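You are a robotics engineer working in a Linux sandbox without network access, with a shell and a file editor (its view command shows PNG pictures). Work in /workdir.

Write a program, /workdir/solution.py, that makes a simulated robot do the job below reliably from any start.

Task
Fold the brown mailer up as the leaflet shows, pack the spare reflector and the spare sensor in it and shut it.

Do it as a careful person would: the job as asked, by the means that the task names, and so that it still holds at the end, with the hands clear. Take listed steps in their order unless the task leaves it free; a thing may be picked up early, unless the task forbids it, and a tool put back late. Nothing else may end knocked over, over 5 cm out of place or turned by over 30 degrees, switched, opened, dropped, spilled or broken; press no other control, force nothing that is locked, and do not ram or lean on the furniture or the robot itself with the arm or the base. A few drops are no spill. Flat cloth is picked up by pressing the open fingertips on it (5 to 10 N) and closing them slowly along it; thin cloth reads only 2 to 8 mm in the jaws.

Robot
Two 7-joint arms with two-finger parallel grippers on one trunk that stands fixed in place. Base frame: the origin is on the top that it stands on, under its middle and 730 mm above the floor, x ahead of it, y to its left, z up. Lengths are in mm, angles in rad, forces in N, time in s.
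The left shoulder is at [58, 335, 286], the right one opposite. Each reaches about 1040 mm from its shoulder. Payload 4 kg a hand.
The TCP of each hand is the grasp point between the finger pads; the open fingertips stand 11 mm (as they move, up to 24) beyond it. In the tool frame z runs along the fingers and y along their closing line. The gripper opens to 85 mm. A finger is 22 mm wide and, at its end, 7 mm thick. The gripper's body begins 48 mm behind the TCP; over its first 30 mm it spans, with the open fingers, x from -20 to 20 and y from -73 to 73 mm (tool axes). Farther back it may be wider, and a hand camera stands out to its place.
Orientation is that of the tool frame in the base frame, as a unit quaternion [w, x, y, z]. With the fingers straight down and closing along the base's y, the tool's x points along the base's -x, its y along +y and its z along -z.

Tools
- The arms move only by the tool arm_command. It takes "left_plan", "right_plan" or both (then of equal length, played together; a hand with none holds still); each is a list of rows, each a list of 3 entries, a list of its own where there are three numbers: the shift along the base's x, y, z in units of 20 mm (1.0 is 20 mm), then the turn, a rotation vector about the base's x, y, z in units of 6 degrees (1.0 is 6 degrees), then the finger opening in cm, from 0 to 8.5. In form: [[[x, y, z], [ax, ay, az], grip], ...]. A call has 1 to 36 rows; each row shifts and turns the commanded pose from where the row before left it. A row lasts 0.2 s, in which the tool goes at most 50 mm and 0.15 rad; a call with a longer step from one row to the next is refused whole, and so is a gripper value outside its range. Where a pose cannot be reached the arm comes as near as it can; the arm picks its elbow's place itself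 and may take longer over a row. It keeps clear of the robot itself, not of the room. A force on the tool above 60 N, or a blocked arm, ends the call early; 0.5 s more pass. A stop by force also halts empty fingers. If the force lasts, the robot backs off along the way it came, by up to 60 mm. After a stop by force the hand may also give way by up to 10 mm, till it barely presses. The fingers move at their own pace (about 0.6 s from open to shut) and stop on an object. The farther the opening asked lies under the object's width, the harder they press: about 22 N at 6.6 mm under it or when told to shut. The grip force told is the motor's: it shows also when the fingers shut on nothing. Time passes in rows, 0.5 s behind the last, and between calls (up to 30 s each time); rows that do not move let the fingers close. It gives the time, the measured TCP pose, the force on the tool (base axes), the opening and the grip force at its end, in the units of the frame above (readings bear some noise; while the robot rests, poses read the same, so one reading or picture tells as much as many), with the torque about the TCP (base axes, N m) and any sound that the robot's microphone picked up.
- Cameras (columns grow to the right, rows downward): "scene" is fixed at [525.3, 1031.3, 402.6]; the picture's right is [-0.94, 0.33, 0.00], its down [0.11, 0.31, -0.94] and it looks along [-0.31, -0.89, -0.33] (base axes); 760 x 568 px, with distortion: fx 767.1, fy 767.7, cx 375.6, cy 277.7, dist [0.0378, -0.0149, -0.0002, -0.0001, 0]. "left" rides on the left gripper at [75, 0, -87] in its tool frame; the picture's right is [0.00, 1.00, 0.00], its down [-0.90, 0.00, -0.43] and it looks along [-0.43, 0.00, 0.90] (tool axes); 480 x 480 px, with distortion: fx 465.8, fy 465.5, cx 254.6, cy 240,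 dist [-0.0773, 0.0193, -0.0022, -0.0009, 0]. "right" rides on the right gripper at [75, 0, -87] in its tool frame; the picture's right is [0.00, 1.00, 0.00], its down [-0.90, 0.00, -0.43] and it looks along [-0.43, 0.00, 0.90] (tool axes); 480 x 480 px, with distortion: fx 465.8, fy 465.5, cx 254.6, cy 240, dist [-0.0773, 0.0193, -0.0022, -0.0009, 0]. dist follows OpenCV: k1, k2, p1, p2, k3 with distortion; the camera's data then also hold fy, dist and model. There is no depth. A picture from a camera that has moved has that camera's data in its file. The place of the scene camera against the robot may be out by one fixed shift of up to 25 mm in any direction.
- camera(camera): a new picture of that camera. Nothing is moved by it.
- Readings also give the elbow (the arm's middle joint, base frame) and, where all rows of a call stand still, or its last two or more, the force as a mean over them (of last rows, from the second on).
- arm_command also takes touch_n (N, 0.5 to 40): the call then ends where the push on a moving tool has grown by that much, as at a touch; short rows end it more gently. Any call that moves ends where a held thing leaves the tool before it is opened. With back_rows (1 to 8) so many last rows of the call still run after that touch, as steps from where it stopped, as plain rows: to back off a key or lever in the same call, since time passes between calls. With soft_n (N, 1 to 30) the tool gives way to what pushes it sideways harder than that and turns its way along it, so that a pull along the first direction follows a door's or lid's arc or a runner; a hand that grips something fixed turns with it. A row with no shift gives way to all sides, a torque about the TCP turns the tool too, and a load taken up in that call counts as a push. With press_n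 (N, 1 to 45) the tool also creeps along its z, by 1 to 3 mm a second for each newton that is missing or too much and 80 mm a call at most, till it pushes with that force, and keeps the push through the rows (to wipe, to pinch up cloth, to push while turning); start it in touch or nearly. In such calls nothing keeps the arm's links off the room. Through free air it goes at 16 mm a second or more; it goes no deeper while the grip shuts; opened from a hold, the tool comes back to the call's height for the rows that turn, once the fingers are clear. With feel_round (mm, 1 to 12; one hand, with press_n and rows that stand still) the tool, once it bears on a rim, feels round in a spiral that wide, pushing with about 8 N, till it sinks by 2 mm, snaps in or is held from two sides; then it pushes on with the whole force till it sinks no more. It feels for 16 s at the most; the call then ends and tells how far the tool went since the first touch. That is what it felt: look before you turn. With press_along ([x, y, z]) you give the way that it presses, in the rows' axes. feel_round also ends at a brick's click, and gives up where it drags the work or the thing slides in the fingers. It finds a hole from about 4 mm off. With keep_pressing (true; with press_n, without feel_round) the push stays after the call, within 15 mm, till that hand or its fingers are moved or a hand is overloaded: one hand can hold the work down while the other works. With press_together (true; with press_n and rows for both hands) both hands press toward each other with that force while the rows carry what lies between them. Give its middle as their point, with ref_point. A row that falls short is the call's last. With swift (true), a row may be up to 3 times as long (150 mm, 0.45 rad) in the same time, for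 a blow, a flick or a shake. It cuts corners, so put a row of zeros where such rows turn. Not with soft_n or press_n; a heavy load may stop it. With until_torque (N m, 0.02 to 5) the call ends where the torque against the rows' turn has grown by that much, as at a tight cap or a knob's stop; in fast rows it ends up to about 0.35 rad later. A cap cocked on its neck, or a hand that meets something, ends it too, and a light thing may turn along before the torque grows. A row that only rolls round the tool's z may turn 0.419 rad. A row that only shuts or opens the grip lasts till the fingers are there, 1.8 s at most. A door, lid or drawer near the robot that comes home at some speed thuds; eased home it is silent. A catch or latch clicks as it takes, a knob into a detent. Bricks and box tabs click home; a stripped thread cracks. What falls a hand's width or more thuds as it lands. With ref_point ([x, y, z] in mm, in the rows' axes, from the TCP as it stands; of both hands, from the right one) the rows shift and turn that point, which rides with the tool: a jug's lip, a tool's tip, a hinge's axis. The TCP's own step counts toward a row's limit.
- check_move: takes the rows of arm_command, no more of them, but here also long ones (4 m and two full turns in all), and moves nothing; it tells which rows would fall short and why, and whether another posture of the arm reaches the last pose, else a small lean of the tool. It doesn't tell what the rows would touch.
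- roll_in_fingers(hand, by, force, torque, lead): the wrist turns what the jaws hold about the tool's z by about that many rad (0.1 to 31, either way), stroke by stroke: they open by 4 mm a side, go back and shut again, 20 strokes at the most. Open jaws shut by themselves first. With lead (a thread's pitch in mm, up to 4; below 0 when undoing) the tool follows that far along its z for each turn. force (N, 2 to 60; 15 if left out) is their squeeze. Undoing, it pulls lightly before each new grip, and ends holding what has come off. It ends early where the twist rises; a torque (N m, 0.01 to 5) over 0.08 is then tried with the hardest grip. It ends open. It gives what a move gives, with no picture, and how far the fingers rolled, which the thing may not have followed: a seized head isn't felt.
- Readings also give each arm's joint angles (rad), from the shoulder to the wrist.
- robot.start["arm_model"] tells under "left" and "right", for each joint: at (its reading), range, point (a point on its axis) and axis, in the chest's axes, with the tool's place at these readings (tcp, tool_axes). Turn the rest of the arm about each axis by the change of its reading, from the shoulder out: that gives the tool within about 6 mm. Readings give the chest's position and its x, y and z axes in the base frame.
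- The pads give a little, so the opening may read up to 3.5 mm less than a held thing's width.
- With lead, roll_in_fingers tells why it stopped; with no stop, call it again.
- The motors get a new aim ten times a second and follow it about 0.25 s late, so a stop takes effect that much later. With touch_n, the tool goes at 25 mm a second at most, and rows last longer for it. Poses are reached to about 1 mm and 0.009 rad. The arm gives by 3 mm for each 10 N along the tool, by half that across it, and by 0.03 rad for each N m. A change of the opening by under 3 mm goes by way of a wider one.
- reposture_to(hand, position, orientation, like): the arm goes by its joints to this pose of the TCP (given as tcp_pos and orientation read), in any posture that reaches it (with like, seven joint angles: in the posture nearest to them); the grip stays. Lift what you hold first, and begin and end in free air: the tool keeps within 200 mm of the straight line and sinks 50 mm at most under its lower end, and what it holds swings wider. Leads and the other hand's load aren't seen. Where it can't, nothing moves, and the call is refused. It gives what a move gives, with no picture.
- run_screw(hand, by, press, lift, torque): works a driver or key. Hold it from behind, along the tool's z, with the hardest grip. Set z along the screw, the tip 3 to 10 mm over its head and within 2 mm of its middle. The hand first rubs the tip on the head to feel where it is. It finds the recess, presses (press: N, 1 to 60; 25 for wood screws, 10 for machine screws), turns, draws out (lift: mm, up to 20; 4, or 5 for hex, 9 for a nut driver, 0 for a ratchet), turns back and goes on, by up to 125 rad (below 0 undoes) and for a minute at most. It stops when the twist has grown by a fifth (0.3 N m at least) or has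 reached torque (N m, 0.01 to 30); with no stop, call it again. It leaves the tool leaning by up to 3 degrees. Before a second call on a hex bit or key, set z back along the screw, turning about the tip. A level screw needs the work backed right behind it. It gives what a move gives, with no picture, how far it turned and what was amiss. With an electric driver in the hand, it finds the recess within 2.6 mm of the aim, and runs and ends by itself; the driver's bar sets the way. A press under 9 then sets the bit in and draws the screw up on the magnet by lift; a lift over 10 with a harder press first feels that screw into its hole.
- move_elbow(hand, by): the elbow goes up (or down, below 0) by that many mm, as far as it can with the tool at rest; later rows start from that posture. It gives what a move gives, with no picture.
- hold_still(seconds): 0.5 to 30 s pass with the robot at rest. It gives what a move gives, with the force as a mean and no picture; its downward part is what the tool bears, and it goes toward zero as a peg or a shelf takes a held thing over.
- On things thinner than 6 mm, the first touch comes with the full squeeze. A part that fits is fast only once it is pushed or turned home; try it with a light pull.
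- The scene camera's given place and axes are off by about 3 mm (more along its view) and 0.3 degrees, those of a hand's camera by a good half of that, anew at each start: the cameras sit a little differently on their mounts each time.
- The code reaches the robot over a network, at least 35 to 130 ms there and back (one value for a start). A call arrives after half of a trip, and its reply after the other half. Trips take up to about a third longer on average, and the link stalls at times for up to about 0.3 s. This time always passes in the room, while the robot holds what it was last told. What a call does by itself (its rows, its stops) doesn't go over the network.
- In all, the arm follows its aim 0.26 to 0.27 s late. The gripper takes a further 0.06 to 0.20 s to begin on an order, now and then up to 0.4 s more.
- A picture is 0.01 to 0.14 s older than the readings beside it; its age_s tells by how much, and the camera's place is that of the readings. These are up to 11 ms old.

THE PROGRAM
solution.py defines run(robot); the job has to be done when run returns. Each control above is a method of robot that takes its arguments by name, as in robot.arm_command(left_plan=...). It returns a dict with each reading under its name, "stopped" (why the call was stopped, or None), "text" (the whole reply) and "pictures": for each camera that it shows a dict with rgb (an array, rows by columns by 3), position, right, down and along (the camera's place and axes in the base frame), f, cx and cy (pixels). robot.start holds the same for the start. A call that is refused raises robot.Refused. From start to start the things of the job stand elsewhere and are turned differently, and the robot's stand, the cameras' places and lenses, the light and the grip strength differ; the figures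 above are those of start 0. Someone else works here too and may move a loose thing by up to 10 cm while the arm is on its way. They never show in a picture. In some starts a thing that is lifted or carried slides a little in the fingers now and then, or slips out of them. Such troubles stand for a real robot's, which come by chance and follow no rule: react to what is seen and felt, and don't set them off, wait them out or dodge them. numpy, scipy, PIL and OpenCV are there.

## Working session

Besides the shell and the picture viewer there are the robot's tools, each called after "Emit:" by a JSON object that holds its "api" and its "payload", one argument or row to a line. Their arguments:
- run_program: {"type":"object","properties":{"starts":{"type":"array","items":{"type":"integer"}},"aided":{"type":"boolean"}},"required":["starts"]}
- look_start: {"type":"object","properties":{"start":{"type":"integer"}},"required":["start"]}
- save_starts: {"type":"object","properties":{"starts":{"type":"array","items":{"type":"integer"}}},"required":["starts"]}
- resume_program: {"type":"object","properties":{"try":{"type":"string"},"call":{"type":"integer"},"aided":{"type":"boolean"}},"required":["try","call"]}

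Start 0 reads:
clock: 0.0
left_tcp_pos: [460.7, 594.8, 271.5]
left_orientation: [0.0, 0.0, 1.0, 0.0]
left_contact_force: [-0.1, -0.8, -0.3]
left_wrist_torque: [-0.02, -0.02, -0.01]
left_opening: 85.2
left_finger_force: 0.0
left_joint angles: [-0.314, 0.449, 0.424, 1.424, -0.187, 1.309, -2.391]
left_elbow: [232.7, 394.4, 666.9]
right_tcp_pos: [374.5, 34.9, 281.1]
right_orientation: [0.0, 0.0, 1.0, 0.0]
right_contact_force: [0.3, 0.0, -0.2]
right_wrist_torque: [0.02, 0.01, -0.02]
right_opening: 85.4
right_finger_force: 0.1
right_joint angles: [0.876, 0.433, 0.031, 1.384, -0.014, 1.323, 2.297]
right_elbow: [180.0, -196.4, 671.4]
chest position: [0.1, -0.2, 285.9]
chest axes: [[1.0, -0.0002, 0.0], [0.0002, 1.0, 0.0], [0.0, 0.0, 1.0]]
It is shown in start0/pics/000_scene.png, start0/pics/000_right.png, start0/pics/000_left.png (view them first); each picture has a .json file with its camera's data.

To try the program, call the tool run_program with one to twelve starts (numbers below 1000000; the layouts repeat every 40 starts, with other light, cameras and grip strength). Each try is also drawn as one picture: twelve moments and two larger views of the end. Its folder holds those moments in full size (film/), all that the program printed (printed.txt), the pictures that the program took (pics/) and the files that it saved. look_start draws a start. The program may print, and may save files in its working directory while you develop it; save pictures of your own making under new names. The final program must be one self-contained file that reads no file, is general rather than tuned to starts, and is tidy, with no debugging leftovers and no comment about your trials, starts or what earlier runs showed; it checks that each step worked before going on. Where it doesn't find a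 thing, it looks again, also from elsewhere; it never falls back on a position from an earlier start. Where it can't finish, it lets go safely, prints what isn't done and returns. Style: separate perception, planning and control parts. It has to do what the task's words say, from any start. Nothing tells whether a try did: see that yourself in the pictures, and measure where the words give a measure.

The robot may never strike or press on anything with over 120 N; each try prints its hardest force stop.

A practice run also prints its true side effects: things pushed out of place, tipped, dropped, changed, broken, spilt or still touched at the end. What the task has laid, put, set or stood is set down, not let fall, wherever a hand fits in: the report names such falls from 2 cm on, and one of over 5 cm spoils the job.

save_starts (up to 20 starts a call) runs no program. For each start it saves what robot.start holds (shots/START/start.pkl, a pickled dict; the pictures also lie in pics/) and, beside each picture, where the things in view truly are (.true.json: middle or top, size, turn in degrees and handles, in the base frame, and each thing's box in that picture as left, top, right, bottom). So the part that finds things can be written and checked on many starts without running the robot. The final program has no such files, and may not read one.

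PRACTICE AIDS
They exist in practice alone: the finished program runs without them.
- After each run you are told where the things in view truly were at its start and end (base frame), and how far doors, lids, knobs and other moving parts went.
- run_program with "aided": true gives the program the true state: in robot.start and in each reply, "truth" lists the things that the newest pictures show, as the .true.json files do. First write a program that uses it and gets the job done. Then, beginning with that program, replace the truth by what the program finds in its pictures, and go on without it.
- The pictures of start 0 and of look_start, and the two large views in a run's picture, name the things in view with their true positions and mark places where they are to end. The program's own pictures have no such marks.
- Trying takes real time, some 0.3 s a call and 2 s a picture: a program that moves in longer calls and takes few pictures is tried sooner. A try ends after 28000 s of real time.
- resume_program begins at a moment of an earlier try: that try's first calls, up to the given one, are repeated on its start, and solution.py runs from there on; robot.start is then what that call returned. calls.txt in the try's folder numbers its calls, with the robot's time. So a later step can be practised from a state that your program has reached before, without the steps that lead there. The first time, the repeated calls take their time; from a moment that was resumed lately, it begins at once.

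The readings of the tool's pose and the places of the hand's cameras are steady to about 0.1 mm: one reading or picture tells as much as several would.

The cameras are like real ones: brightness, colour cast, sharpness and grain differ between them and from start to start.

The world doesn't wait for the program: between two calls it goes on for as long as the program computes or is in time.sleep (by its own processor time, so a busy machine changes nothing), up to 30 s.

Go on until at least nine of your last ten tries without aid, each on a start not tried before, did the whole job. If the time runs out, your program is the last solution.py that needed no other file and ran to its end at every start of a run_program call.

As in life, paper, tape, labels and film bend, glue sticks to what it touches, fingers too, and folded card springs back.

```bash
cd /workdir; ls -laR . | head -50; cat start0/pics/*.json; nproc; free -g; python3 -V; pip list 2>/dev/null
```

```text
.:
total 16
drwxr-xr-x  4 agent agent 4096 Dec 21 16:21 .
drwxr-xr-x 22 root  root  4096 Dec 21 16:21 ..
drwxr-xr-x  2 agent agent 4096 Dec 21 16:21 pics
drwxr-xr-x  3 agent agent 4096 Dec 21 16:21 start0

./pics:
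total 8
drwxr-xr-x 2 agent agent 4096 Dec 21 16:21 .
drwxr-xr-x 4 agent agent 4096 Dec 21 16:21 ..

./start0:
total 12
drwxr-xr-x 3 agent agent 4096 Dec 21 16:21 .
drwxr-xr-x 4 agent agent 4096 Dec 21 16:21 ..
drwxr-xr-x 2 agent agent 4096 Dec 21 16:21 pics

./start0/pics:
total 1024
drwxr-xr-x 2 agent agent   4096 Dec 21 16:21 .
drwxr-xr-x 3 agent agent   4096 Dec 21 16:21 ..
-rw-r--r-- 1 agent agent    274 Jan  1  1970 000_left.json
-rw-r--r-- 1 agent agent 223149 Jan  1  1970 000_left.png
-rw-r--r-- 1 agent agent    269 Jan  1  1970 000_right.json
-rw-r--r-- 1 agent agent 261878 Jan  1  1970 000_right.png
-rw-r--r-- 1 agent agent    275 Jan  1  1970 000_scene.json
-rw-r--r-- 1 agent agent 539281 Jan  1  1970 000_scene.png
{"position": [385.6, 594.9, 359.0], "right": [0.0005, 1.0, -0.0002], "down": [0.9018, -0.0003, 0.4322], "along": [0.4322, -0.0005, -0.9018], "f": 465.8, "cx": 254.6, "cy": 240.0, "fy": 465.5, "dist": [-0.0773, 0.0193, -0.0022, -0.0009, 0], "model": "radial", "age_s": 0.048}{"position": [299.9, 34.8, 367.8], "right": [0.0001, 1.0, 0.0002], "down": [0.9019, -0.0002, 0.432], "along": [0.432, 0.0002, -0.9019], "f": 465.8, "cx": 254.6, "cy": 240.0, "fy": 465.5, "dist": [-0.0773, 0.0193, -0.0022, -0.0009, 0], "model": "radial", "age_s": 0.031}{"position": [525.3, 1031.3, 402.6], "right": [-0.9437, 0.3307, 0.0], "down": [0.1096, 0.3129, -0.9434], "along": [-0.312, -0.8904, -0.3316], "f": 767.1, "cx": 375.6, "cy": 277.7, "fy": 767.7, "dist": [0.0378, -0.0149, -0.0002, -0.0001, 0], "model": "radial", "age_s": 0.104}2
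               total        used        free      shared  buff/cache   available
Mem:               3           0           3           0           0           3
Swap:              0           0           0
Python 3.13.15
```

View /workdir/start0/pics/000_scene.png

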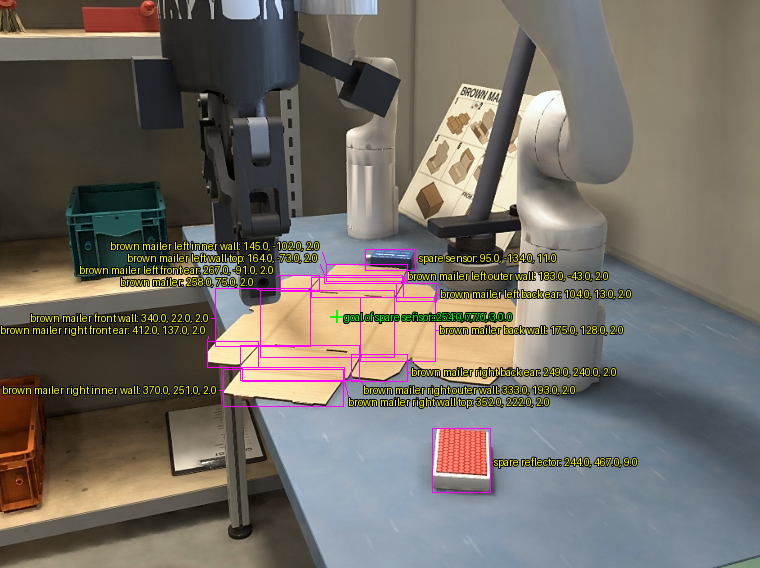

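View /workdir/start0/pics/000_right.png

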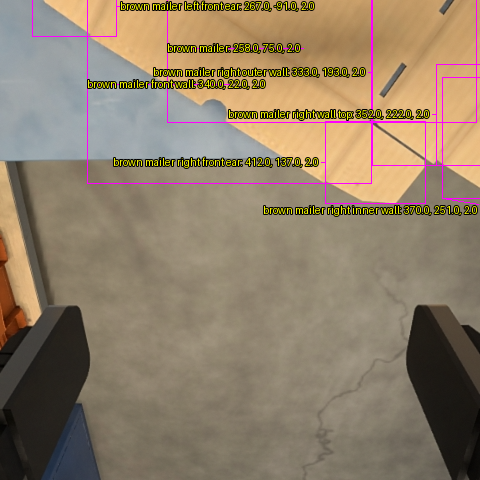

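View /workdir/start0/pics/000_left.png

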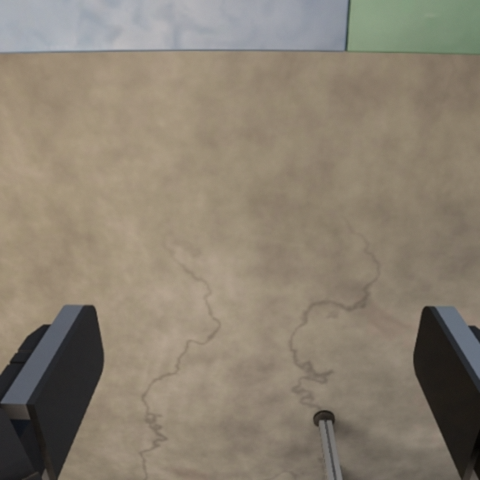

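Emit:
{"api": "save_starts", "payload": {
  "starts": [0,1,2,3,4,5,6,7,8,9,10,11,12,13,14,15,16,17,18,19]
}}

```text
shots/0: start.pkl, pics/000_scene.true.json, pics/000_right.true.json, pics/000_left.true.json
shots/1: start.pkl, pics/000_scene.true.json, pics/000_right.true.json, pics/000_left.true.json
shots/2: start.pkl, pics/000_scene.true.json, pics/000_right.true.json, pics/000_left.true.json
shots/3: start.pkl, pics/000_scene.true.json, pics/000_right.true.json, pics/000_left.true.json
shots/4: start.pkl, pics/000_scene.true.json, pics/000_right.true.json, pics/000_left.true.json
shots/5: start.pkl, pics/000_scene.true.json, pics/000_right.true.json, pics/000_left.true.json
shots/6: start.pkl, pics/000_scene.true.json, pics/000_right.true.json, pics/000_left.true.json
shots/7: start.pkl, pics/000_scene.true.json, pics/000_right.true.json, pics/000_left.true.json
shots/8: start.pkl, pics/000_scene.true.json, pics/000_right.true.json, pics/000_left.true.json
shots/9: start.pkl, pics/000_scene.true.json, pics/000_right.true.json, pics/000_left.true.json
shots/10: start.pkl, pics/000_scene.true.json, pics/000_right.true.json, pics/000_left.true.json
shots/11: start.pkl, pics/000_scene.true.json, pics/000_right.true.json, pics/000_left.true.json
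shots/12: start.pkl, pics/000_scene.true.json, pics/000_right.true.json, pics/000_left.true.json
shots/13: start.pkl, pics/000_scene.true.json, pics/000_right.true.json, pics/000_left.true.json
shots/14: start.pkl, pics/000_scene.true.json, pics/000_right.true.json, pics/000_left.true.json
shots/15: start.pkl, pics/000_scene.true.json, pics/000_right.true.json, pics/000_left.true.json
shots/16: start.pkl, pics/000_scene.true.json, pics/000_right.true.json, pics/000_left.true.json
shots/17: start.pkl, pics/000_scene.true.json, pics/000_right.true.json, pics/000_left.true.json
shots/18: start.pkl, pics/000_scene.true.json, pics/000_right.true.json, pics/000_left.true.json
shots/19: start.pkl, pics/000_scene.true.json, pics/000_right.true.json, pics/000_left.true.json
```

Emit:
{"api": "look_start", "payload": {
  "start": 1
}}

```text
clock: 0.0
left_tcp_pos: [541.9, -39.4, 310.2]
left_orientation: [0.0, 0.0, 1.0, 0.0]
left_contact_force: [0.0, -0.4, 0.1]
left_wrist_torque: [-0.02, 0.0, -0.01]
left_opening: 85.1
left_finger_force: 0.0
left_joint angles: [0.599, 0.784, -0.166, 0.684, 0.117, 1.681, 2.438]
left_elbow: [306.7, 167.7, 584.7]
right_tcp_pos: [459.7, -553.3, 298.1]
right_orientation: [0.0, 0.0, 1.0, 0.0]
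right_contact_force: [0.1, -0.1, 0.5]
right_wrist_torque: [0.0, 0.0, 0.02]
right_opening: 85.2
right_finger_force: 0.1
right_joint angles: [-0.131, 0.393, 0.571, 1.445, -0.213, 1.365, -2.433]
right_elbow: [220.6, -356.3, 673.2]
chest position: [0.0, 0.1, 285.8]
chest axes: [[1.0, -0.0002, 0.0], [0.0002, 1.0, 0.0], [0.0, 0.0, 1.0]]
pictures: runs/002_start1/pics/000_scene.png, runs/002_start1/pics/000_right.png, runs/002_start1/pics/000_left.png
```

Emit:
{"api": "save_starts", "payload": {
  "starts": [20,21,22,23,24,25,26,27,28,29,30,31,32,33,34,35,36,37,38,39]
}}

```text
shots/20: start.pkl, pics/000_scene.true.json, pics/000_right.true.json, pics/000_left.true.json
shots/21: start.pkl, pics/000_scene.true.json, pics/000_right.true.json, pics/000_left.true.json
shots/22: start.pkl, pics/000_scene.true.json, pics/000_right.true.json, pics/000_left.true.json
shots/23: start.pkl, pics/000_scene.true.json, pics/000_right.true.json, pics/000_left.true.json
shots/24: start.pkl, pics/000_scene.true.json, pics/000_right.true.json, pics/000_left.true.json
shots/25: start.pkl, pics/000_scene.true.json, pics/000_right.true.json, pics/000_left.true.json
shots/26: start.pkl, pics/000_scene.true.json, pics/000_right.true.json, pics/000_left.true.json
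shots/27: start.pkl, pics/000_scene.true.json, pics/000_right.true.json, pics/000_left.true.json
shots/28: start.pkl, pics/000_scene.true.json, pics/000_right.true.json, pics/000_left.true.json
shots/29: start.pkl, pics/000_scene.true.json, pics/000_right.true.json, pics/000_left.true.json
shots/30: start.pkl, pics/000_scene.true.json, pics/000_right.true.json, pics/000_left.true.json
shots/31: start.pkl, pics/000_scene.true.json, pics/000_right.true.json, pics/000_left.true.json
shots/32: start.pkl, pics/000_scene.true.json, pics/000_right.true.json, pics/000_left.true.json
shots/33: start.pkl, pics/000_scene.true.json, pics/000_right.true.json, pics/000_left.true.json
shots/34: start.pkl, pics/000_scene.true.json, pics/000_right.true.json, pics/000_left.true.json
shots/35: start.pkl, pics/000_scene.true.json, pics/000_right.true.json, pics/000_left.true.json
shots/36: start.pkl, pics/000_scene.true.json, pics/000_right.true.json, pics/000_left.true.json
shots/37: start.pkl, pics/000_scene.true.json, pics/000_right.true.json, pics/000_left.true.json
shots/38: start.pkl, pics/000_scene.true.json, pics/000_right.true.json, pics/000_left.true.json
shots/39: start.pkl, pics/000_scene.true.json, pics/000_right.true.json, pics/000_left.true.json
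```

```bash
cd /workdir; cat shots/0/pics/000_scene.true.json; echo; python3 -c "
import pickle
s=pickle.load(open('shots/0/start.pkl','rb'))
for k,v in s.items():
    if k=='pictures':
        for c,p in v.items(): print(c,{a:(b if a!='rgb' else b.shape) for a,b in p.items()})
    else: print(k,repr(v))
"
```

```text
{"time_s": 0.0, "things": [{"name": "brown mailer", "centre": [258.0, 75.0, 2.0], "size": [216.0, 133.0, 3.0], "yaw": 58.0, "tilt": 0, "foot_top_z": [0.0, 3.0], "box": [260, 290, 394, 357]}, {"name": "spare reflector", "centre": [244.0, 467.0, 9.0], "size": [82.0, 52.0, 18.0], "yaw": -116.0, "tilt": 0, "foot_top_z": [0.0, 18.0], "box": [432, 428, 490, 492]}, {"name": "brown mailer inside", "top": [254.0, 77.0, 3.0], "size": [172.0, 106.0], "yaw": 58.0}, {"name": "spare sensor", "centre": [95.0, -134.0, 11.0], "size": [82.0, 42.0, 21.0], "yaw": -32.0, "tilt": 0, "foot_top_z": [0.0, 21.0], "box": [365, 249, 415, 270]}, {"name": "brown mailer front wall", "centre": [340.0, 22.0, 2.0], "moves": "turns", "axis": [-0.54, -0.84, 0.0], "pivot": [314.0, 39.0, 2.0], "now": 0.0, "shut_open": [90.0, 0.0], "box": [215, 288, 310, 346]}, {"name": "brown mailer right front ear", "centre": [412.0, 137.0, 2.0], "handles": [[422.0, 159.0, 2.0]], "moves": "turns", "axis": [0.84, -0.54, 0.0], "pivot": [397.0, 110.0, 2.0], "now": -0.0, "shut_open": [90.0, 0.0], "box": [207, 341, 258, 367]}, {"name": "brown mailer right outer wall", "centre": [333.0, 193.0, 2.0], "moves": "turns", "axis": [0.84, -0.54, 0.0], "pivot": [316.0, 166.0, 2.0], "now": 0.0, "shut_open": [90.0, 0.0], "box": [240, 345, 359, 380]}, {"name": "brown mailer left front ear", "centre": [267.0, -91.0, 2.0], "handles": [[250.0, -109.0, 2.0]], "moves": "turns", "axis": [-0.84, 0.54, 0.0], "pivot": [285.0, -67.0,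 2.0], "now": -0.0, "shut_open": [90.0, 0.0], "box": [280, 275, 319, 291]}, {"name": "brown mailer right wall top", "centre": [352.0, 222.0, 2.0], "moves": "turns", "axis": [0.84, -0.54, 0.0], "pivot": [350.0, 219.0, 2.0], "now": 0.0, "shut_open": [90.0, 0.0], "box": [242, 367, 344, 381]}, {"name": "brown mailer left outer wall", "centre": [183.0, -43.0, 2.0], "moves": "turns", "axis": [-0.84, 0.54, 0.0], "pivot": [200.0, -17.0, 2.0], "now": 0.0, "shut_open": [90.0, 0.0], "box": [311, 277, 403, 297]}, {"name": "brown mailer right inner wall", "centre": [370.0, 251.0, 2.0], "handles": [[383.0, 271.0, 2.0]], "moves": "turns", "axis": [0.84, -0.54, 0.0], "pivot": [353.0, 225.0, 2.0], "now": 0.0, "shut_open": [90.0, 0.0], "box": [223, 369, 343, 406]}, {"name": "brown mailer back wall", "centre": [175.0, 128.0, 2.0], "moves": "turns", "axis": [0.54, 0.84, 0.0], "pivot": [202.0, 111.0, 2.0], "now": -0.0, "shut_open": [90.0, 0.0], "box": [360, 297, 435, 361]}, {"name": "brown mailer left wall top", "centre": [164.0, -73.0, 2.0], "moves": "turns", "axis": [-0.84, 0.54, 0.0], "pivot": [166.0, -70.0, 2.0], "now": 0.0, "shut_open": [90.0, 0.0], "box": [324, 275, 402, 283]}, {"name": "brown mailer right back ear", "centre": [249.0, 240.0, 2.0], "handles": [[265.0, 259.0, 2.0]], "moves": "turns", "axis": [0.84, -0.54, 0.0], "pivot": [231.0, 216.0, 2.0], "now": 0.0, "shut_open": [90.0, 0.0], "box": [351, 354, 407, 381]}, {"name": "brown mailer left inner wall", "centre": [145.0, -102.0, 2.0], "handles": [[133.0, -121.0, 2.0]], "moves": "turns", "axis": [-0.84, 0.54, 0.0], "pivot": [162.0, -75.0, 2.0], "now": 0.0, "shut_open": [90.0, 0.0], "box": [326, 264, 407, 281]}, {"name": "brown mailer left back ear", "centre": [104.0, 13.0, 2.0], "handles": [[94.0, -10.0, 2.0]], "moves": "turns",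 "axis": [-0.84, 0.54, 0.0], "pivot": [118.0, 39.0, 2.0], "now": 0.0, "shut_open": [90.0, 0.0], "box": [396, 283, 436, 301]}]}
stopped None
text 'clock: 0.0\nleft_tcp_pos: [460.7, 594.8, 271.5]\nleft_orientation: [0.0, 0.0, 1.0, 0.0]\nleft_contact_force: [-0.1, -0.8, -0.3]\nleft_wrist_torque: [-0.02, -0.02, -0.01]\nleft_opening: 85.2\nleft_finger_force: 0.0\nleft_joint angles: [-0.314, 0.449, 0.424, 1.424, -0.187, 1.309, -2.391]\nleft_elbow: [232.7, 394.4, 666.9]\nright_tcp_pos: [374.5, 34.9, 281.1]\nright_orientation: [0.0, 0.0, 1.0, 0.0]\nright_contact_force: [0.3, 0.0, -0.2]\nright_wrist_torque: [0.02, 0.01, -0.02]\nright_opening: 85.4\nright_finger_force: 0.1\nright_joint angles: [0.876, 0.433, 0.031, 1.384, -0.014, 1.323, 2.297]\nright_elbow: [180.0, -196.4, 671.4]\nchest position: [0.1, -0.2, 285.9]\nchest axes: [[1.0, -0.0002, 0.0], [0.0002, 1.0, 0.0], [0.0, 0.0, 1.0]]'
clock 0.0
left_tcp_pos [460.7, 594.8, 271.5]
left_orientation [0.0, 0.0, 1.0, 0.0]
left_contact_force [-0.1, -0.8, -0.3]
left_wrist_torque [-0.02, -0.02, -0.01]
left_opening 85.2
left_finger_force 0.0
left_joint angles [-0.314, 0.449, 0.424, 1.424, -0.187, 1.309, -2.391]
left_elbow [232.7, 394.4, 666.9]
right_tcp_pos [374.5, 34.9, 281.1]
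right_orientation [0.0, 0.0, 1.0, 0.0]
right_contact_force [0.3, 0.0, -0.2]
right_wrist_torque [0.02, 0.01, -0.02]
right_opening 85.4
right_finger_force 0.1
right_joint angles [0.876, 0.433, 0.031, 1.384, -0.014, 1.323, 2.297]
right_elbow [180.0, -196.4, 671.4]
chest position [0.1, -0.2, 285.9]
chest axes [[1.0, -0.0002, 0.0], [0.0002, 1.0, 0.0], [0.0, 0.0, 1.0]]
scene {'position': array([ 525.3, 1031.3,  402.6]), 'right': array([-0.9437,  0.3307,  0.    ]), 'down': array([ 0.1096,  0.3129, -0.9434]), 'along': array([-0.312 , -0.8904, -0.3316]), 'f': 767.1, 'cx': 375.6, 'cy': 277.7, 'fy': 767.7, 'dist': array([ 0.0378, -0.0149, -0.0002, -0.0001,  0.    ]), 'model': 'radial', 'age_s': 0.104, 'rgb': (568, 760, 3)}
right {'position': array([299.9,  34.8, 367.8]), 'right': array([1.e-04, 1.e+00, 2.e-04]), 'down': array([ 9.019e-01, -2.000e-04,  4.320e-01]), 'along': array([ 4.320e-01,  2.000e-04, -9.019e-01]), 'f': 465.8, 'cx': 254.6, 'cy': 240.0, 'fy': 465.5, 'dist': array([-0.0773,  0.0193, -0.0022, -0.0009,  0.    ]), 'model': 'radial', 'age_s': 0.031, 'rgb': (480, 480, 3)}
left {'position': array([385.6, 594.9, 359. ]), 'right': array([ 5.e-04,  1.e+00, -2.e-04]), 'down': array([ 9.018e-01, -3.000e-04,  4.322e-01]), 'along': array([ 4.322e-01, -5.000e-04, -9.018e-01]), 'f': 465.8, 'cx': 254.6, 'cy': 240.0, 'fy': 465.5, 'dist': array([-0.0773,  0.0193, -0.0022, -0.0009,  0.    ]), 'model': 'radial', 'age_s': 0.048, 'rgb': (480, 480, 3)}
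arm_model {'left': {'at': [-0.31503, 0.44942, 0.42412, 1.42349, -0.18623, 1.3083, -2.39128], 'range': [[-3.05433, 3.05433], [-2.19911, 2.19911], [-3.05433, 3.05433], [0.03491, 2.53073], [-3.05433, 3.05433], [-2.04204, 2.04204], [-3.05433, 3.05433]], 'point': [[60.0, 330.0, -128.3], [58.3, 335.1, 0.0], [143.3, 369.5, 189.5], [234.2, 393.0, 377.9], [385.5, 525.5, 322.7], [460.5, 595.1, 295.2], [460.6, 594.9, 127.7]], 'axis': [[0.0, 0.0, -1.0], [-0.3098, 0.9508, 0.0], [0.413, 0.1346, 0.9007], [-0.6348, 0.7517, 0.1788], [0.7065, 0.6584, -0.2595], [-0.6818, 0.7316, -0.0001], [0.0001, 0.0, -1.0]], 'slides': [False, False, False, False, False, False, False], 'tcp': [460.6, 594.9, -14.3], 'tool_axes': [[-1.0, 0.0002, -0.0001], [0.0002, 1.0, 0.0], [0.0001, 0.0, -1.0]]}, 'right': {'at': [0.87685, 0.43337, 0.03159, 1.38457, -0.01361, 1.32348, 2.2965], 'range': [[-3.05433, 3.05433], [-2.19911, 2.19911], [-3.05433, 3.05433], [0.03491, 2.53073], [-3.05433, 3.05433], [-2.04204, 2.04204], [-3.05433, 3.05433]], 'point': [[60.0, -330.0, -128.3], [64.1, -333.4, 0.0], [125.5, -269.6, 191.0], [177.3, -197.5, 381.8], [306.6, -42.1, 330.8], [374.7, 34.8, 304.9], [374.6, 35.0, 137.4]], 'axis': [[0.0, 0.0, 1.0], [-0.7688, 0.6395, 0.0], [-0.2686, -0.3228, -0.9075], [-0.75, 0.6613, -0.0133], [-0.6437, -0.7252, 0.2444], [-0.7479, 0.6638, 0.0], [-0.0002, -0.0003, 1.0]], 'slides': [False, False, False, False, False, False, False], 'tcp': [374.6, 35.1, -4.6], 'tool_axes': [[-1.0, 0.0002, -0.0002], [0.0002, 1.0, 0.0003], [0.0002, 0.0003, -1.0]]}}
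```

View /workdir/runs/002_start1/pics/000_scene.png

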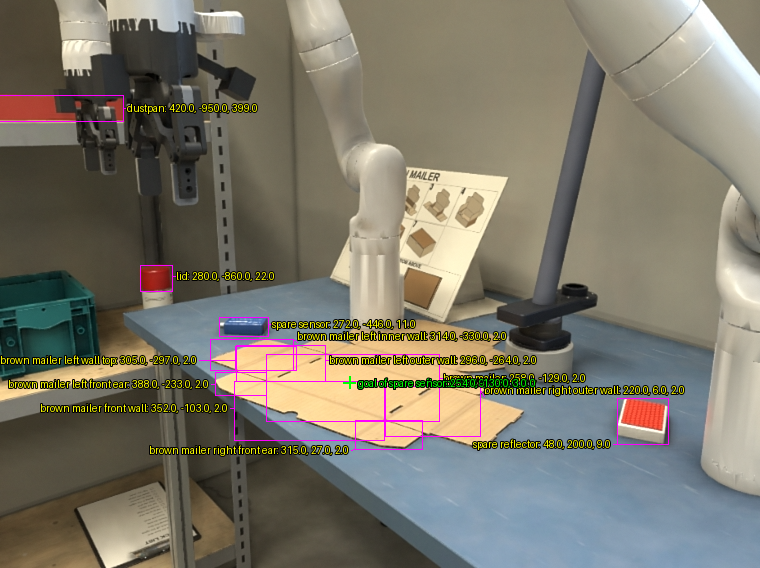

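```bash
cd /workdir; cat > tab.py <<'E'
import json,pickle,numpy as np
for s in range(40):
    T={}
    for c in ('scene','left','right'):
        for t in json.load(open(f'shots/{s}/pics/000_{c}.true.json'))['things']: T[t['name']]=t
    st=pickle.load(open(f'shots/{s}/start.pkl','rb'))
    def f(n):
        t=T.get(n)
        return f"{t['centre']} {t['size']} {t['yaw']}" if t else None
    print(s,f('brown mailer'),'|',f('spare reflector'),'|',f('spare sensor'), [n for n in T if 'mailer' not in n and 'spare' not in n])
    print('     ',st['pictures']['scene']['position'],st['left_tcp_pos'],st['right_tcp_pos'],st['arm_model']['left']['point'][0],st['arm_model']['right']['point'][0],st['chest position'])
E
python3 tab.py
python3 -c "
from PIL import Image
for k in range(0,40,12):
    W=Image.new('RGB',(4*570,3*426))
    for i in range(k,min(k+12,40)):
        im=Image.open(f'shots/{i}/pics/000_scene.png').resize((570,426))
        W.paste(im,((i-k)%4*570,(i-k)//4*426))
    W.save(f'pics/mont{k}.png')
"
```

```text
0 [258.0, 75.0, 2.0] [216.0, 133.0, 3.0] 58.0 | [244.0, 467.0, 9.0] [82.0, 52.0, 18.0] -116.0 | [95.0, -134.0, 11.0] [82.0, 42.0, 21.0] -32.0 []
      [ 525.3 1031.3  402.6] [460.7, 594.8, 271.5] [374.5, 34.9, 281.1] [60.0, 330.0, -128.3] [60.0, -330.0, -128.3] [0.1, -0.2, 285.9]
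1 [258.0, -129.0, 2.0] [216.0, 133.0, 3.0] 106.0 | [48.0, 200.0, 9.0] [82.0, 52.0, 18.0] -154.0 | [272.0, -446.0, 11.0] [82.0, 42.0, 21.0] -43.0 ['dustpan', 'lid']
      [761.9 595.6 368.9] [541.9, -39.4, 310.2] [459.7, -553.3, 298.1] [60.0, 330.0, -128.3] [60.0, -330.0, -128.3] [0.0, 0.1, 285.8]
2 [209.0, -46.0, 2.0] [216.0, 133.0, 3.0] 68.0 | [187.0, 277.0, 9.0] [82.0, 52.0, 18.0] -41.0 | [290.0, -343.0, 11.0] [82.0, 42.0, 21.0] -157.0 []
      [ 557.4   16.2 1029.2] [445.6, 113.2, 277.5] [436.6, -323.8, 295.2] [60.0, 330.0, -128.3] [60.0, -330.0, -128.3] [0.1, -0.1, 285.9]
3 [177.0, 94.0, 2.0] [216.0, 133.0, 3.0] -115.0 | [163.0, -202.0, 9.0] [82.0, 52.0, 18.0] -124.0 | [313.0, 363.0, 11.0] [82.0, 42.0, 21.0] -155.0 ['leaflet']
      [-530.8 -660.6  778.6] [467.3, 418.6, 235.7] [375.5, 25.9, 253.1] [60.0, 330.0, -128.3] [60.0, -330.0, -128.3] [0.1, -0.1, 285.7]
4 [202.0, 122.0, 2.0] [216.0, 133.0, 3.0] 54.0 | [192.0, 409.0, 9.0] [82.0, 52.0, 18.0] 178.0 | [98.0, -193.0, 11.0] [82.0, 42.0, 21.0] -145.0 []
      [ 716.1 -591.3  705.8] [475.8, 515.3, 331.5] [374.0, 40.9, 251.7] [60.0, 330.0, -128.3] [60.0, -330.0, -128.3] [-0.1, 0.1, 285.8]
5 [275.0, -140.0, 2.0] [216.0, 133.0, 3.0] 80.0 | [343.0, 246.0, 9.0] [82.0, 52.0, 18.0] 114.0 | [260.0, -510.0, 11.0] [82.0, 42.0, 21.0] 31.0 ['lid', 'penetrating oil can', 'dustpan', 'leaflet']
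      [858.7 927.5 535.1] [542.1, -38.9, 283.0] [97.8, -802.6, 289.0] [60.0, 330.0, -128.3] [60.0, -330.0, -128.3] [-0.0, 0.1, 285.9]
6 [254.0, 68.0, 2.0] [216.0, 133.0, 3.0] 56.0 | [290.0, 352.0, 9.0] [82.0, 52.0, 18.0] -95.0 | [150.0, -247.0, 11.0] [82.0, 42.0, 21.0] -73.0 []
      [528.6 597.6 829.8] [508.6, 367.0, 314.4] [372.3, -53.8, 320.2] [60.0, 330.0, -128.3] [60.0, -330.0, -128.3] [0.1, -0.1, 285.9]
7 [280.0, 50.0, 2.0] [216.0, 133.0, 3.0] 72.0 | [181.0, 340.0, 9.0] [82.0, 52.0, 18.0] -16.0 | [208.0, -265.0, 11.0] [82.0, 42.0, 21.0] -126.0 []
      [ 681.7  191.  1356.3] [466.6, 278.9, 305.1] [438.0, -139.8, 289.9] [60.0, 330.0, -128.3] [60.0, -330.0, -128.3] [-0.0, 0.0, 285.9]
8 [229.0, -67.0, 2.0] [216.0, 133.0, 3.0] 81.0 | [305.0, 293.0, 9.0] [82.0, 52.0, 18.0] 6.0 | [151.0, -409.0, 11.0] [82.0, 42.0, 21.0] -141.0 ['lid', 'penetrating oil can', 'dustpan', 'leaflet']
      [1466.4 1398.  1231.7] [367.9, 78.4, 327.7] [237.0, -627.5, 250.5] [60.0, 330.0, -128.3] [60.0, -330.0, -128.3] [0.1, 0.1, 285.6]
9 [130.0, -121.0, 2.0] [216.0, 133.0, 3.0] -91.0 | [82.0, -558.0, 9.0] [82.0, 52.0, 18.0] 98.0 | [257.0, 226.0, 11.0] [82.0, 42.0, 21.0] 43.0 ['leaflet', 'rusty roller', 'roller cradle']
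      [-99.4 -23.4 776.7] [543.3, -15.5, 306.0] [62.5, -677.0, 319.4] [60.0, 330.0, -128.3] [60.0, -330.0, -128.3] [0.1, -0.2, 285.8]
10 [227.0, -67.0, 2.0] [216.0, 133.0, 3.0] 85.0 | [82.0, 166.0, 9.0] [82.0, 52.0, 18.0] 148.0 | [171.0, -426.0, 11.0] [82.0, 42.0, 21.0] 168.0 ['lid']
      [ 480.5 -125.5 1425.2] [537.7, -81.0, 317.8] [435.0, -493.1, 250.8] [60.0, 330.0, -128.3] [60.0, -330.0, -128.3] [-0.1, 0.1, 285.9]
11 [219.0, -35.0, 2.0] [216.0, 133.0, 3.0] 91.0 | [278.0, 355.0, 9.0] [82.0, 52.0, 18.0] 46.0 | [183.0, -407.0, 11.0] [82.0, 42.0, 21.0] 97.0 []
      [-87.1  -1.2 782.3] [444.0, 119.9, 315.7] [455.4, -296.5, 303.2] [60.0, 330.0, -128.3] [60.0, -330.0, -128.3] [-0.0, 0.0, 285.8]
12 [229.0, -113.0, 2.0] [216.0, 133.0, 3.0] 77.0 | [176.0, 210.0, 9.0] [82.0, 52.0, 18.0] 5.0 | [216.0, -619.0, 11.0] [82.0, 42.0, 21.0] -33.0 ['lid', 'leaflet']
      [-96.2 -26.6 779.5] [372.9, -50.8, 277.5] [166.3, -662.2, 279.5] [60.0, 330.0, -128.3] [60.0, -330.0, -128.3] [-0.0, -0.0, 285.9]
13 [170.0, 22.0, 2.0] [216.0, 133.0, 3.0] 84.0 | [248.0, 326.0, 9.0] [82.0, 52.0, 18.0] -58.0 | [293.0, -332.0, 11.0] [82.0, 42.0, 21.0] 169.0 []
      [-91.5  -0.8 779.1] [423.8, 178.4, 320.4] [441.9, -127.2, 253.5] [60.0, 330.0, -128.3] [60.0, -330.0, -128.3] [-0.0, 0.0, 285.9]
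14 [279.0, 33.0, 2.0] [216.0, 133.0, 3.0] 102.0 | [207.0, 354.0, 9.0] [82.0, 52.0, 18.0] 82.0 | [159.0, -261.0, 11.0] [82.0, 42.0, 21.0] 146.0 []
      [ 789.  -644.8  642. ] [411.1, 205.9, 283.3] [450.1, -93.6, 270.8] [60.0, 330.0, -128.3] [60.0, -330.0, -128.3] [-0.1, 0.1, 285.9]
15 [315.0, 8.0, 2.0] [216.0, 133.0, 3.0] 88.0 | [196.0, 401.0, 9.0] [82.0, 52.0, 18.0] 70.0 | [166.0, -242.0, 11.0] [82.0, 42.0, 21.0] 0.0 []
      [-95.5   7.8 776.7] [415.8, 196.4, 336.2] [444.6, -117.6, 321.2] [60.0, 330.0, -128.3] [60.0, -330.0, -128.3] [0.1, -0.1, 285.8]
16 [250.0, -128.0, 2.0] [216.0, 133.0, 3.0] 81.0 | [148.0, 209.0, 9.0] [82.0, 52.0, 18.0] -46.0 | [297.0, -478.0, 11.0] [82.0, 42.0, 21.0] -171.0 []
      [ 807.4 -819.2  644.9] [372.6, -52.8, 232.7] [353.4, -534.8, 341.7] [60.0, 330.0, -128.3] [60.0, -330.0, -128.3] [-0.0, -0.1, 285.9]
17 [240.0, 227.0, 2.0] [216.0, 133.0, 3.0] 111.0 | [316.0, 578.0, 9.0] [82.0, 52.0, 18.0] 54.0 | [75.0, -145.0, 11.0] [82.0, 42.0, 21.0] 36.0 ['rusty roller', 'roller cradle']
      [ 770.6 1038.9 1210.4] [211.0, 780.8, 287.3] [376.3, 9.8, 264.2] [60.0, 330.0, -128.3] [60.0, -330.0, -128.3] [-0.1, 0.0, 285.7]
18 [211.0, -67.0, 2.0] [216.0, 133.0, 3.0] 115.0 | [198.0, 237.0, 9.0] [82.0, 52.0, 18.0] 70.0 | None []
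      [ 528.8 -134.9 1435.6] [543.3, 10.5, 286.4] [457.3, -387.1, 258.0] [60.0, 330.0, -128.3] [60.0, -330.0, -128.3] [0.1, -0.1, 285.6]
19 [209.0, -44.0, 2.0] [216.0, 133.0, 3.0] 65.0 | [186.0, 266.0, 9.0] [82.0, 52.0, 18.0] -73.0 | [289.0, -433.0, 11.0] [82.0, 42.0, 21.0] -125.0 []
      [-9.510e+01 -1.000e-01  7.767e+02] [457.7, 44.8, 265.0] [435.2, -325.9, 284.0] [60.0, 330.0, -128.3] [60.0, -330.0, -128.3] [-0.1, -0.1, 285.9]
20 [222.0, -104.0, 2.0] [216.0, 133.0, 3.0] 62.0 | [242.0, 184.0, 9.0] [82.0, 52.0, 18.0] -63.0 | [252.0, -596.0, 11.0] [82.0, 42.0, 21.0] -68.0 ['lid', 'penetrating oil can', 'dustpan', 'leaflet']
      [ 502.1 -287.9 1135.7] [537.4, -79.9, 315.3] [69.4, -805.4, 269.7] [60.0, 330.0, -128.3] [60.0, -330.0, -128.3] [-0.0, 0.2, 285.7]
21 [280.0, -102.0, 2.0] [216.0, 133.0, 3.0] 62.0 | [260.0, 182.0, 9.0] [82.0, 52.0, 18.0] -165.0 | [208.0, -485.0, 11.0] [82.0, 42.0, 21.0] -14.0 ['lid']
      [-76.1 -19.4 794.7] [543.4, 1.9, 302.5] [522.4, -541.7, 233.0] [60.0, 330.0, -128.3] [60.0, -330.0, -128.3] [-0.0, 0.1, 285.8]
22 [184.0, -117.0, 2.0] [216.0, 133.0, 3.0] 103.0 | [245.0, 187.0, 9.0] [82.0, 52.0, 18.0] 39.0 | [-7.0, -519.0, 11.0] [82.0, 42.0, 21.0] 66.0 []
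      [698.4 391.6 704. ] [451.5, -85.9, 257.4] [397.0, -501.3, 291.7] [60.0, 330.0, -128.3] [60.0, -330.0, -128.3] [0.2, 0.0, 285.8]
23 [198.0, 89.0, 2.0] [216.0, 133.0, 3.0] 58.0 | [164.0, 402.0, 9.0] [82.0, 52.0, 18.0] 45.0 | [44.0, -241.0, 11.0] [82.0, 42.0, 21.0] 2.0 []
      [ 957.1 1027.2  365.1] [438.8, 448.2, 288.2] [371.4, 60.0, 310.2] [60.0, 330.0, -128.3] [60.0, -330.0, -128.3] [-0.1, 0.0, 285.7]
24 [214.0, -132.0, 2.0] [216.0, 133.0, 3.0] 75.0 | [268.0, 199.0, 9.0] [82.0, 52.0, 18.0] 180.0 | [243.0, -549.0, 11.0] [82.0, 42.0, 21.0] 109.0 []
      [ 616.9 -926.5  677.1] [369.1, -72.6, 341.4] [398.0, -547.3, 290.2] [60.0, 330.0, -128.3] [60.0, -330.0, -128.3] [0.1, -0.0, 285.9]
25 [233.0, -36.0, 2.0] [216.0, 133.0, 3.0] 79.0 | [166.0, 251.0, 9.0] [82.0, 52.0, 18.0] 72.0 | [233.0, -366.0, 11.0] [82.0, 42.0, 21.0] 72.0 []
      [589.6 606.6 702.4] [538.3, 73.8, 334.1] [441.7, -316.8, 242.6] [60.0, 330.0, -128.3] [60.0, -330.0, -128.3] [0.0, 0.1, 285.9]
26 [212.0, -104.0, 2.0] [216.0, 133.0, 3.0] 65.0 | [192.0, 256.0, 9.0] [82.0, 52.0, 18.0] -45.0 | [255.0, -574.0, 11.0] [82.0, 42.0, 21.0] 165.0 ['lid', 'penetrating oil can']
      [ 495.2  -54.3 1115.6] [376.1, -11.5, 268.2] [69.7, -805.6, 241.8] [60.0, 330.0, -128.3] [60.0, -330.0, -128.3] [-0.1, -0.2, 286.1]
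27 [229.0, -114.0, 2.0] [216.0, 133.0, 3.0] 54.0 | [276.0, 234.0, 9.0] [82.0, 52.0, 18.0] 114.0 | [235.0, -492.0, 11.0] [82.0, 42.0, 21.0] -118.0 []
      [642.5 492.5 740.8] [542.8, -26.8, 295.3] [379.1, -499.4, 320.0] [60.0, 330.0, -128.3] [60.0, -330.0, -128.3] [-0.2, 0.1, 285.8]
28 [265.0, 1.0, 2.0] [216.0, 133.0, 3.0] 74.0 | [208.0, 393.0, 9.0] [82.0, 52.0, 18.0] 162.0 | [223.0, -421.0, 11.0] [82.0, 42.0, 21.0] 151.0 []
      [-83.9   1.1 785. ] [427.6, 169.3, 254.5] [484.8, -245.9, 241.1] [60.0, 330.0, -128.3] [60.0, -330.0, -128.3] [-0.1, 0.1, 285.8]
29 [216.0, 4.0, 2.0] [216.0, 133.0, 3.0] 61.0 | [256.0, 285.0, 9.0] [82.0, 52.0, 18.0] -178.0 | [238.0, -290.0, 11.0] [82.0, 42.0, 21.0] -83.0 []
      [ 437.3  -16.7 1078.9] [402.7, 222.1, 316.0] [437.0, -143.2, 263.2] [60.0, 330.0, -128.3] [60.0, -330.0, -128.3] [0.0, -0.0, 285.7]
30 [259.0, -49.0, 2.0] [216.0, 133.0, 3.0] 75.0 | [266.0, 305.0, 9.0] [82.0, 52.0, 18.0] -40.0 | [179.0, -399.0, 11.0] [82.0, 42.0, 21.0] 53.0 []
      [-98.8 -21.9 776.6] [448.5, 101.4, 263.3] [499.2, -287.0, 263.1] [60.0, 330.0, -128.3] [60.0, -330.0, -128.3] [-0.1, -0.1, 285.7]
31 [236.0, -22.0, 2.0] [216.0, 133.0, 3.0] 84.0 | [197.0, 371.0, 9.0] [82.0, 52.0, 18.0] 123.0 | [184.0, -342.0, 11.0] [82.0, 42.0, 21.0] 25.0 []
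      [-83.5  12.6 786.3] [430.5, 161.2, 287.8] [470.4, -272.0, 337.4] [60.0, 330.0, -128.3] [60.0, -330.0, -128.3] [0.1, 0.1, 285.9]
32 [252.0, -150.0, 2.0] [216.0, 133.0, 3.0] 55.0 | [57.0, 186.0, 9.0] [82.0, 52.0, 18.0] 77.0 | [202.0, -436.0, 11.0] [82.0, 42.0, 21.0] 60.0 []
      [ 382.4 -961.3  711.7] [374.2, -39.6, 260.6] [431.6, -616.5, 311.9] [60.0, 330.0, -128.3] [60.0, -330.0, -128.3] [-0.2, 0.1, 286.0]
33 [256.0, 28.0, 2.0] [216.0, 133.0, 3.0] 56.0 | [269.0, 371.0, 9.0] [82.0, 52.0, 18.0] 109.0 | [191.0, -397.0, 11.0] [82.0, 42.0, 21.0] -174.0 []
      [-77.5 -21.4 793.7] [425.0, 175.3, 260.3] [505.1, -200.6, 232.9] [60.0, 330.0, -128.3] [60.0, -330.0, -128.3] [0.0, 0.1, 286.0]
34 [204.0, -77.0, 2.0] [216.0, 133.0, 3.0] 92.0 | [26.0, 144.0, 9.0] [82.0, 52.0, 18.0] 63.0 | [209.0, -450.0, 11.0] [82.0, 42.0, 21.0] -130.0 []
      [ 467.7 -174.4 1363. ] [372.1, -56.9, 341.0] [406.6, -477.2, 321.5] [60.0, 330.0, -128.3] [60.0, -330.0, -128.3] [-0.1, -0.0, 285.6]
35 [304.0, -39.0, 2.0] [216.0, 133.0, 3.0] 75.0 | [206.0, 277.0, 9.0] [82.0, 52.0, 18.0] -20.0 | [365.0, -398.0, 11.0] [82.0, 42.0, 21.0] -124.0 []
      [759.5 328.  905.6] [438.4, 138.5, 268.2] [479.4, -255.7, 256.2] [60.0, 330.0, -128.3] [60.0, -330.0, -128.3] [-0.1, -0.0, 285.8]
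36 [190.0, -77.0, 2.0] [216.0, 133.0, 3.0] 55.0 | [262.0, 237.0, 9.0] [82.0, 52.0, 18.0] 94.0 | [291.0, -421.0, 11.0] [82.0, 42.0, 21.0] -122.0 []
      [-101.2  -27.7  776.7] [455.8, 59.8, 239.9] [428.8, -402.8, 339.6] [60.0, 330.0, -128.3] [60.0, -330.0, -128.3] [-0.2, 0.0, 286.0]
37 [225.0, -83.0, 2.0] [216.0, 133.0, 3.0] 67.0 | [260.0, 292.0, 9.0] [82.0, 52.0, 18.0] 49.0 | [186.0, -427.0, 11.0] [82.0, 42.0, 21.0] 166.0 []
      [-93.8 -12.4 778.4] [375.9, 17.6, 260.4] [455.8, -449.6, 239.2] [60.0, 330.0, -128.3] [60.0, -330.0, -128.3] [0.0, 0.1, 285.6]
38 [156.0, -20.0, 2.0] [216.0, 133.0, 3.0] 76.0 | [180.0, 308.0, 9.0] [82.0, 52.0, 18.0] 159.0 | [262.0, -374.0, 11.0] [82.0, 42.0, 21.0] 111.0 []
      [ 398.3 -118.5 1109.9] [439.3, 135.4, 268.9] [471.5, -270.6, 272.8] [60.0, 330.0, -128.3] [60.0, -330.0, -128.3] [0.1, 0.2, 285.7]
39 [163.0, -11.0, 2.0] [216.0, 133.0, 3.0] 69.0 | [198.0, 362.0, 9.0] [82.0, 52.0, 18.0] -126.0 | [226.0, -341.0, 11.0] [82.0, 42.0, 21.0] 69.0 []
      [ 440.5 -111.6 1097.1] [433.8, 152.9, 328.5] [485.5, -243.7, 235.4] [60.0, 330.0, -128.3] [60.0, -330.0, -128.3] [-0.1, -0.1, 285.8]
```

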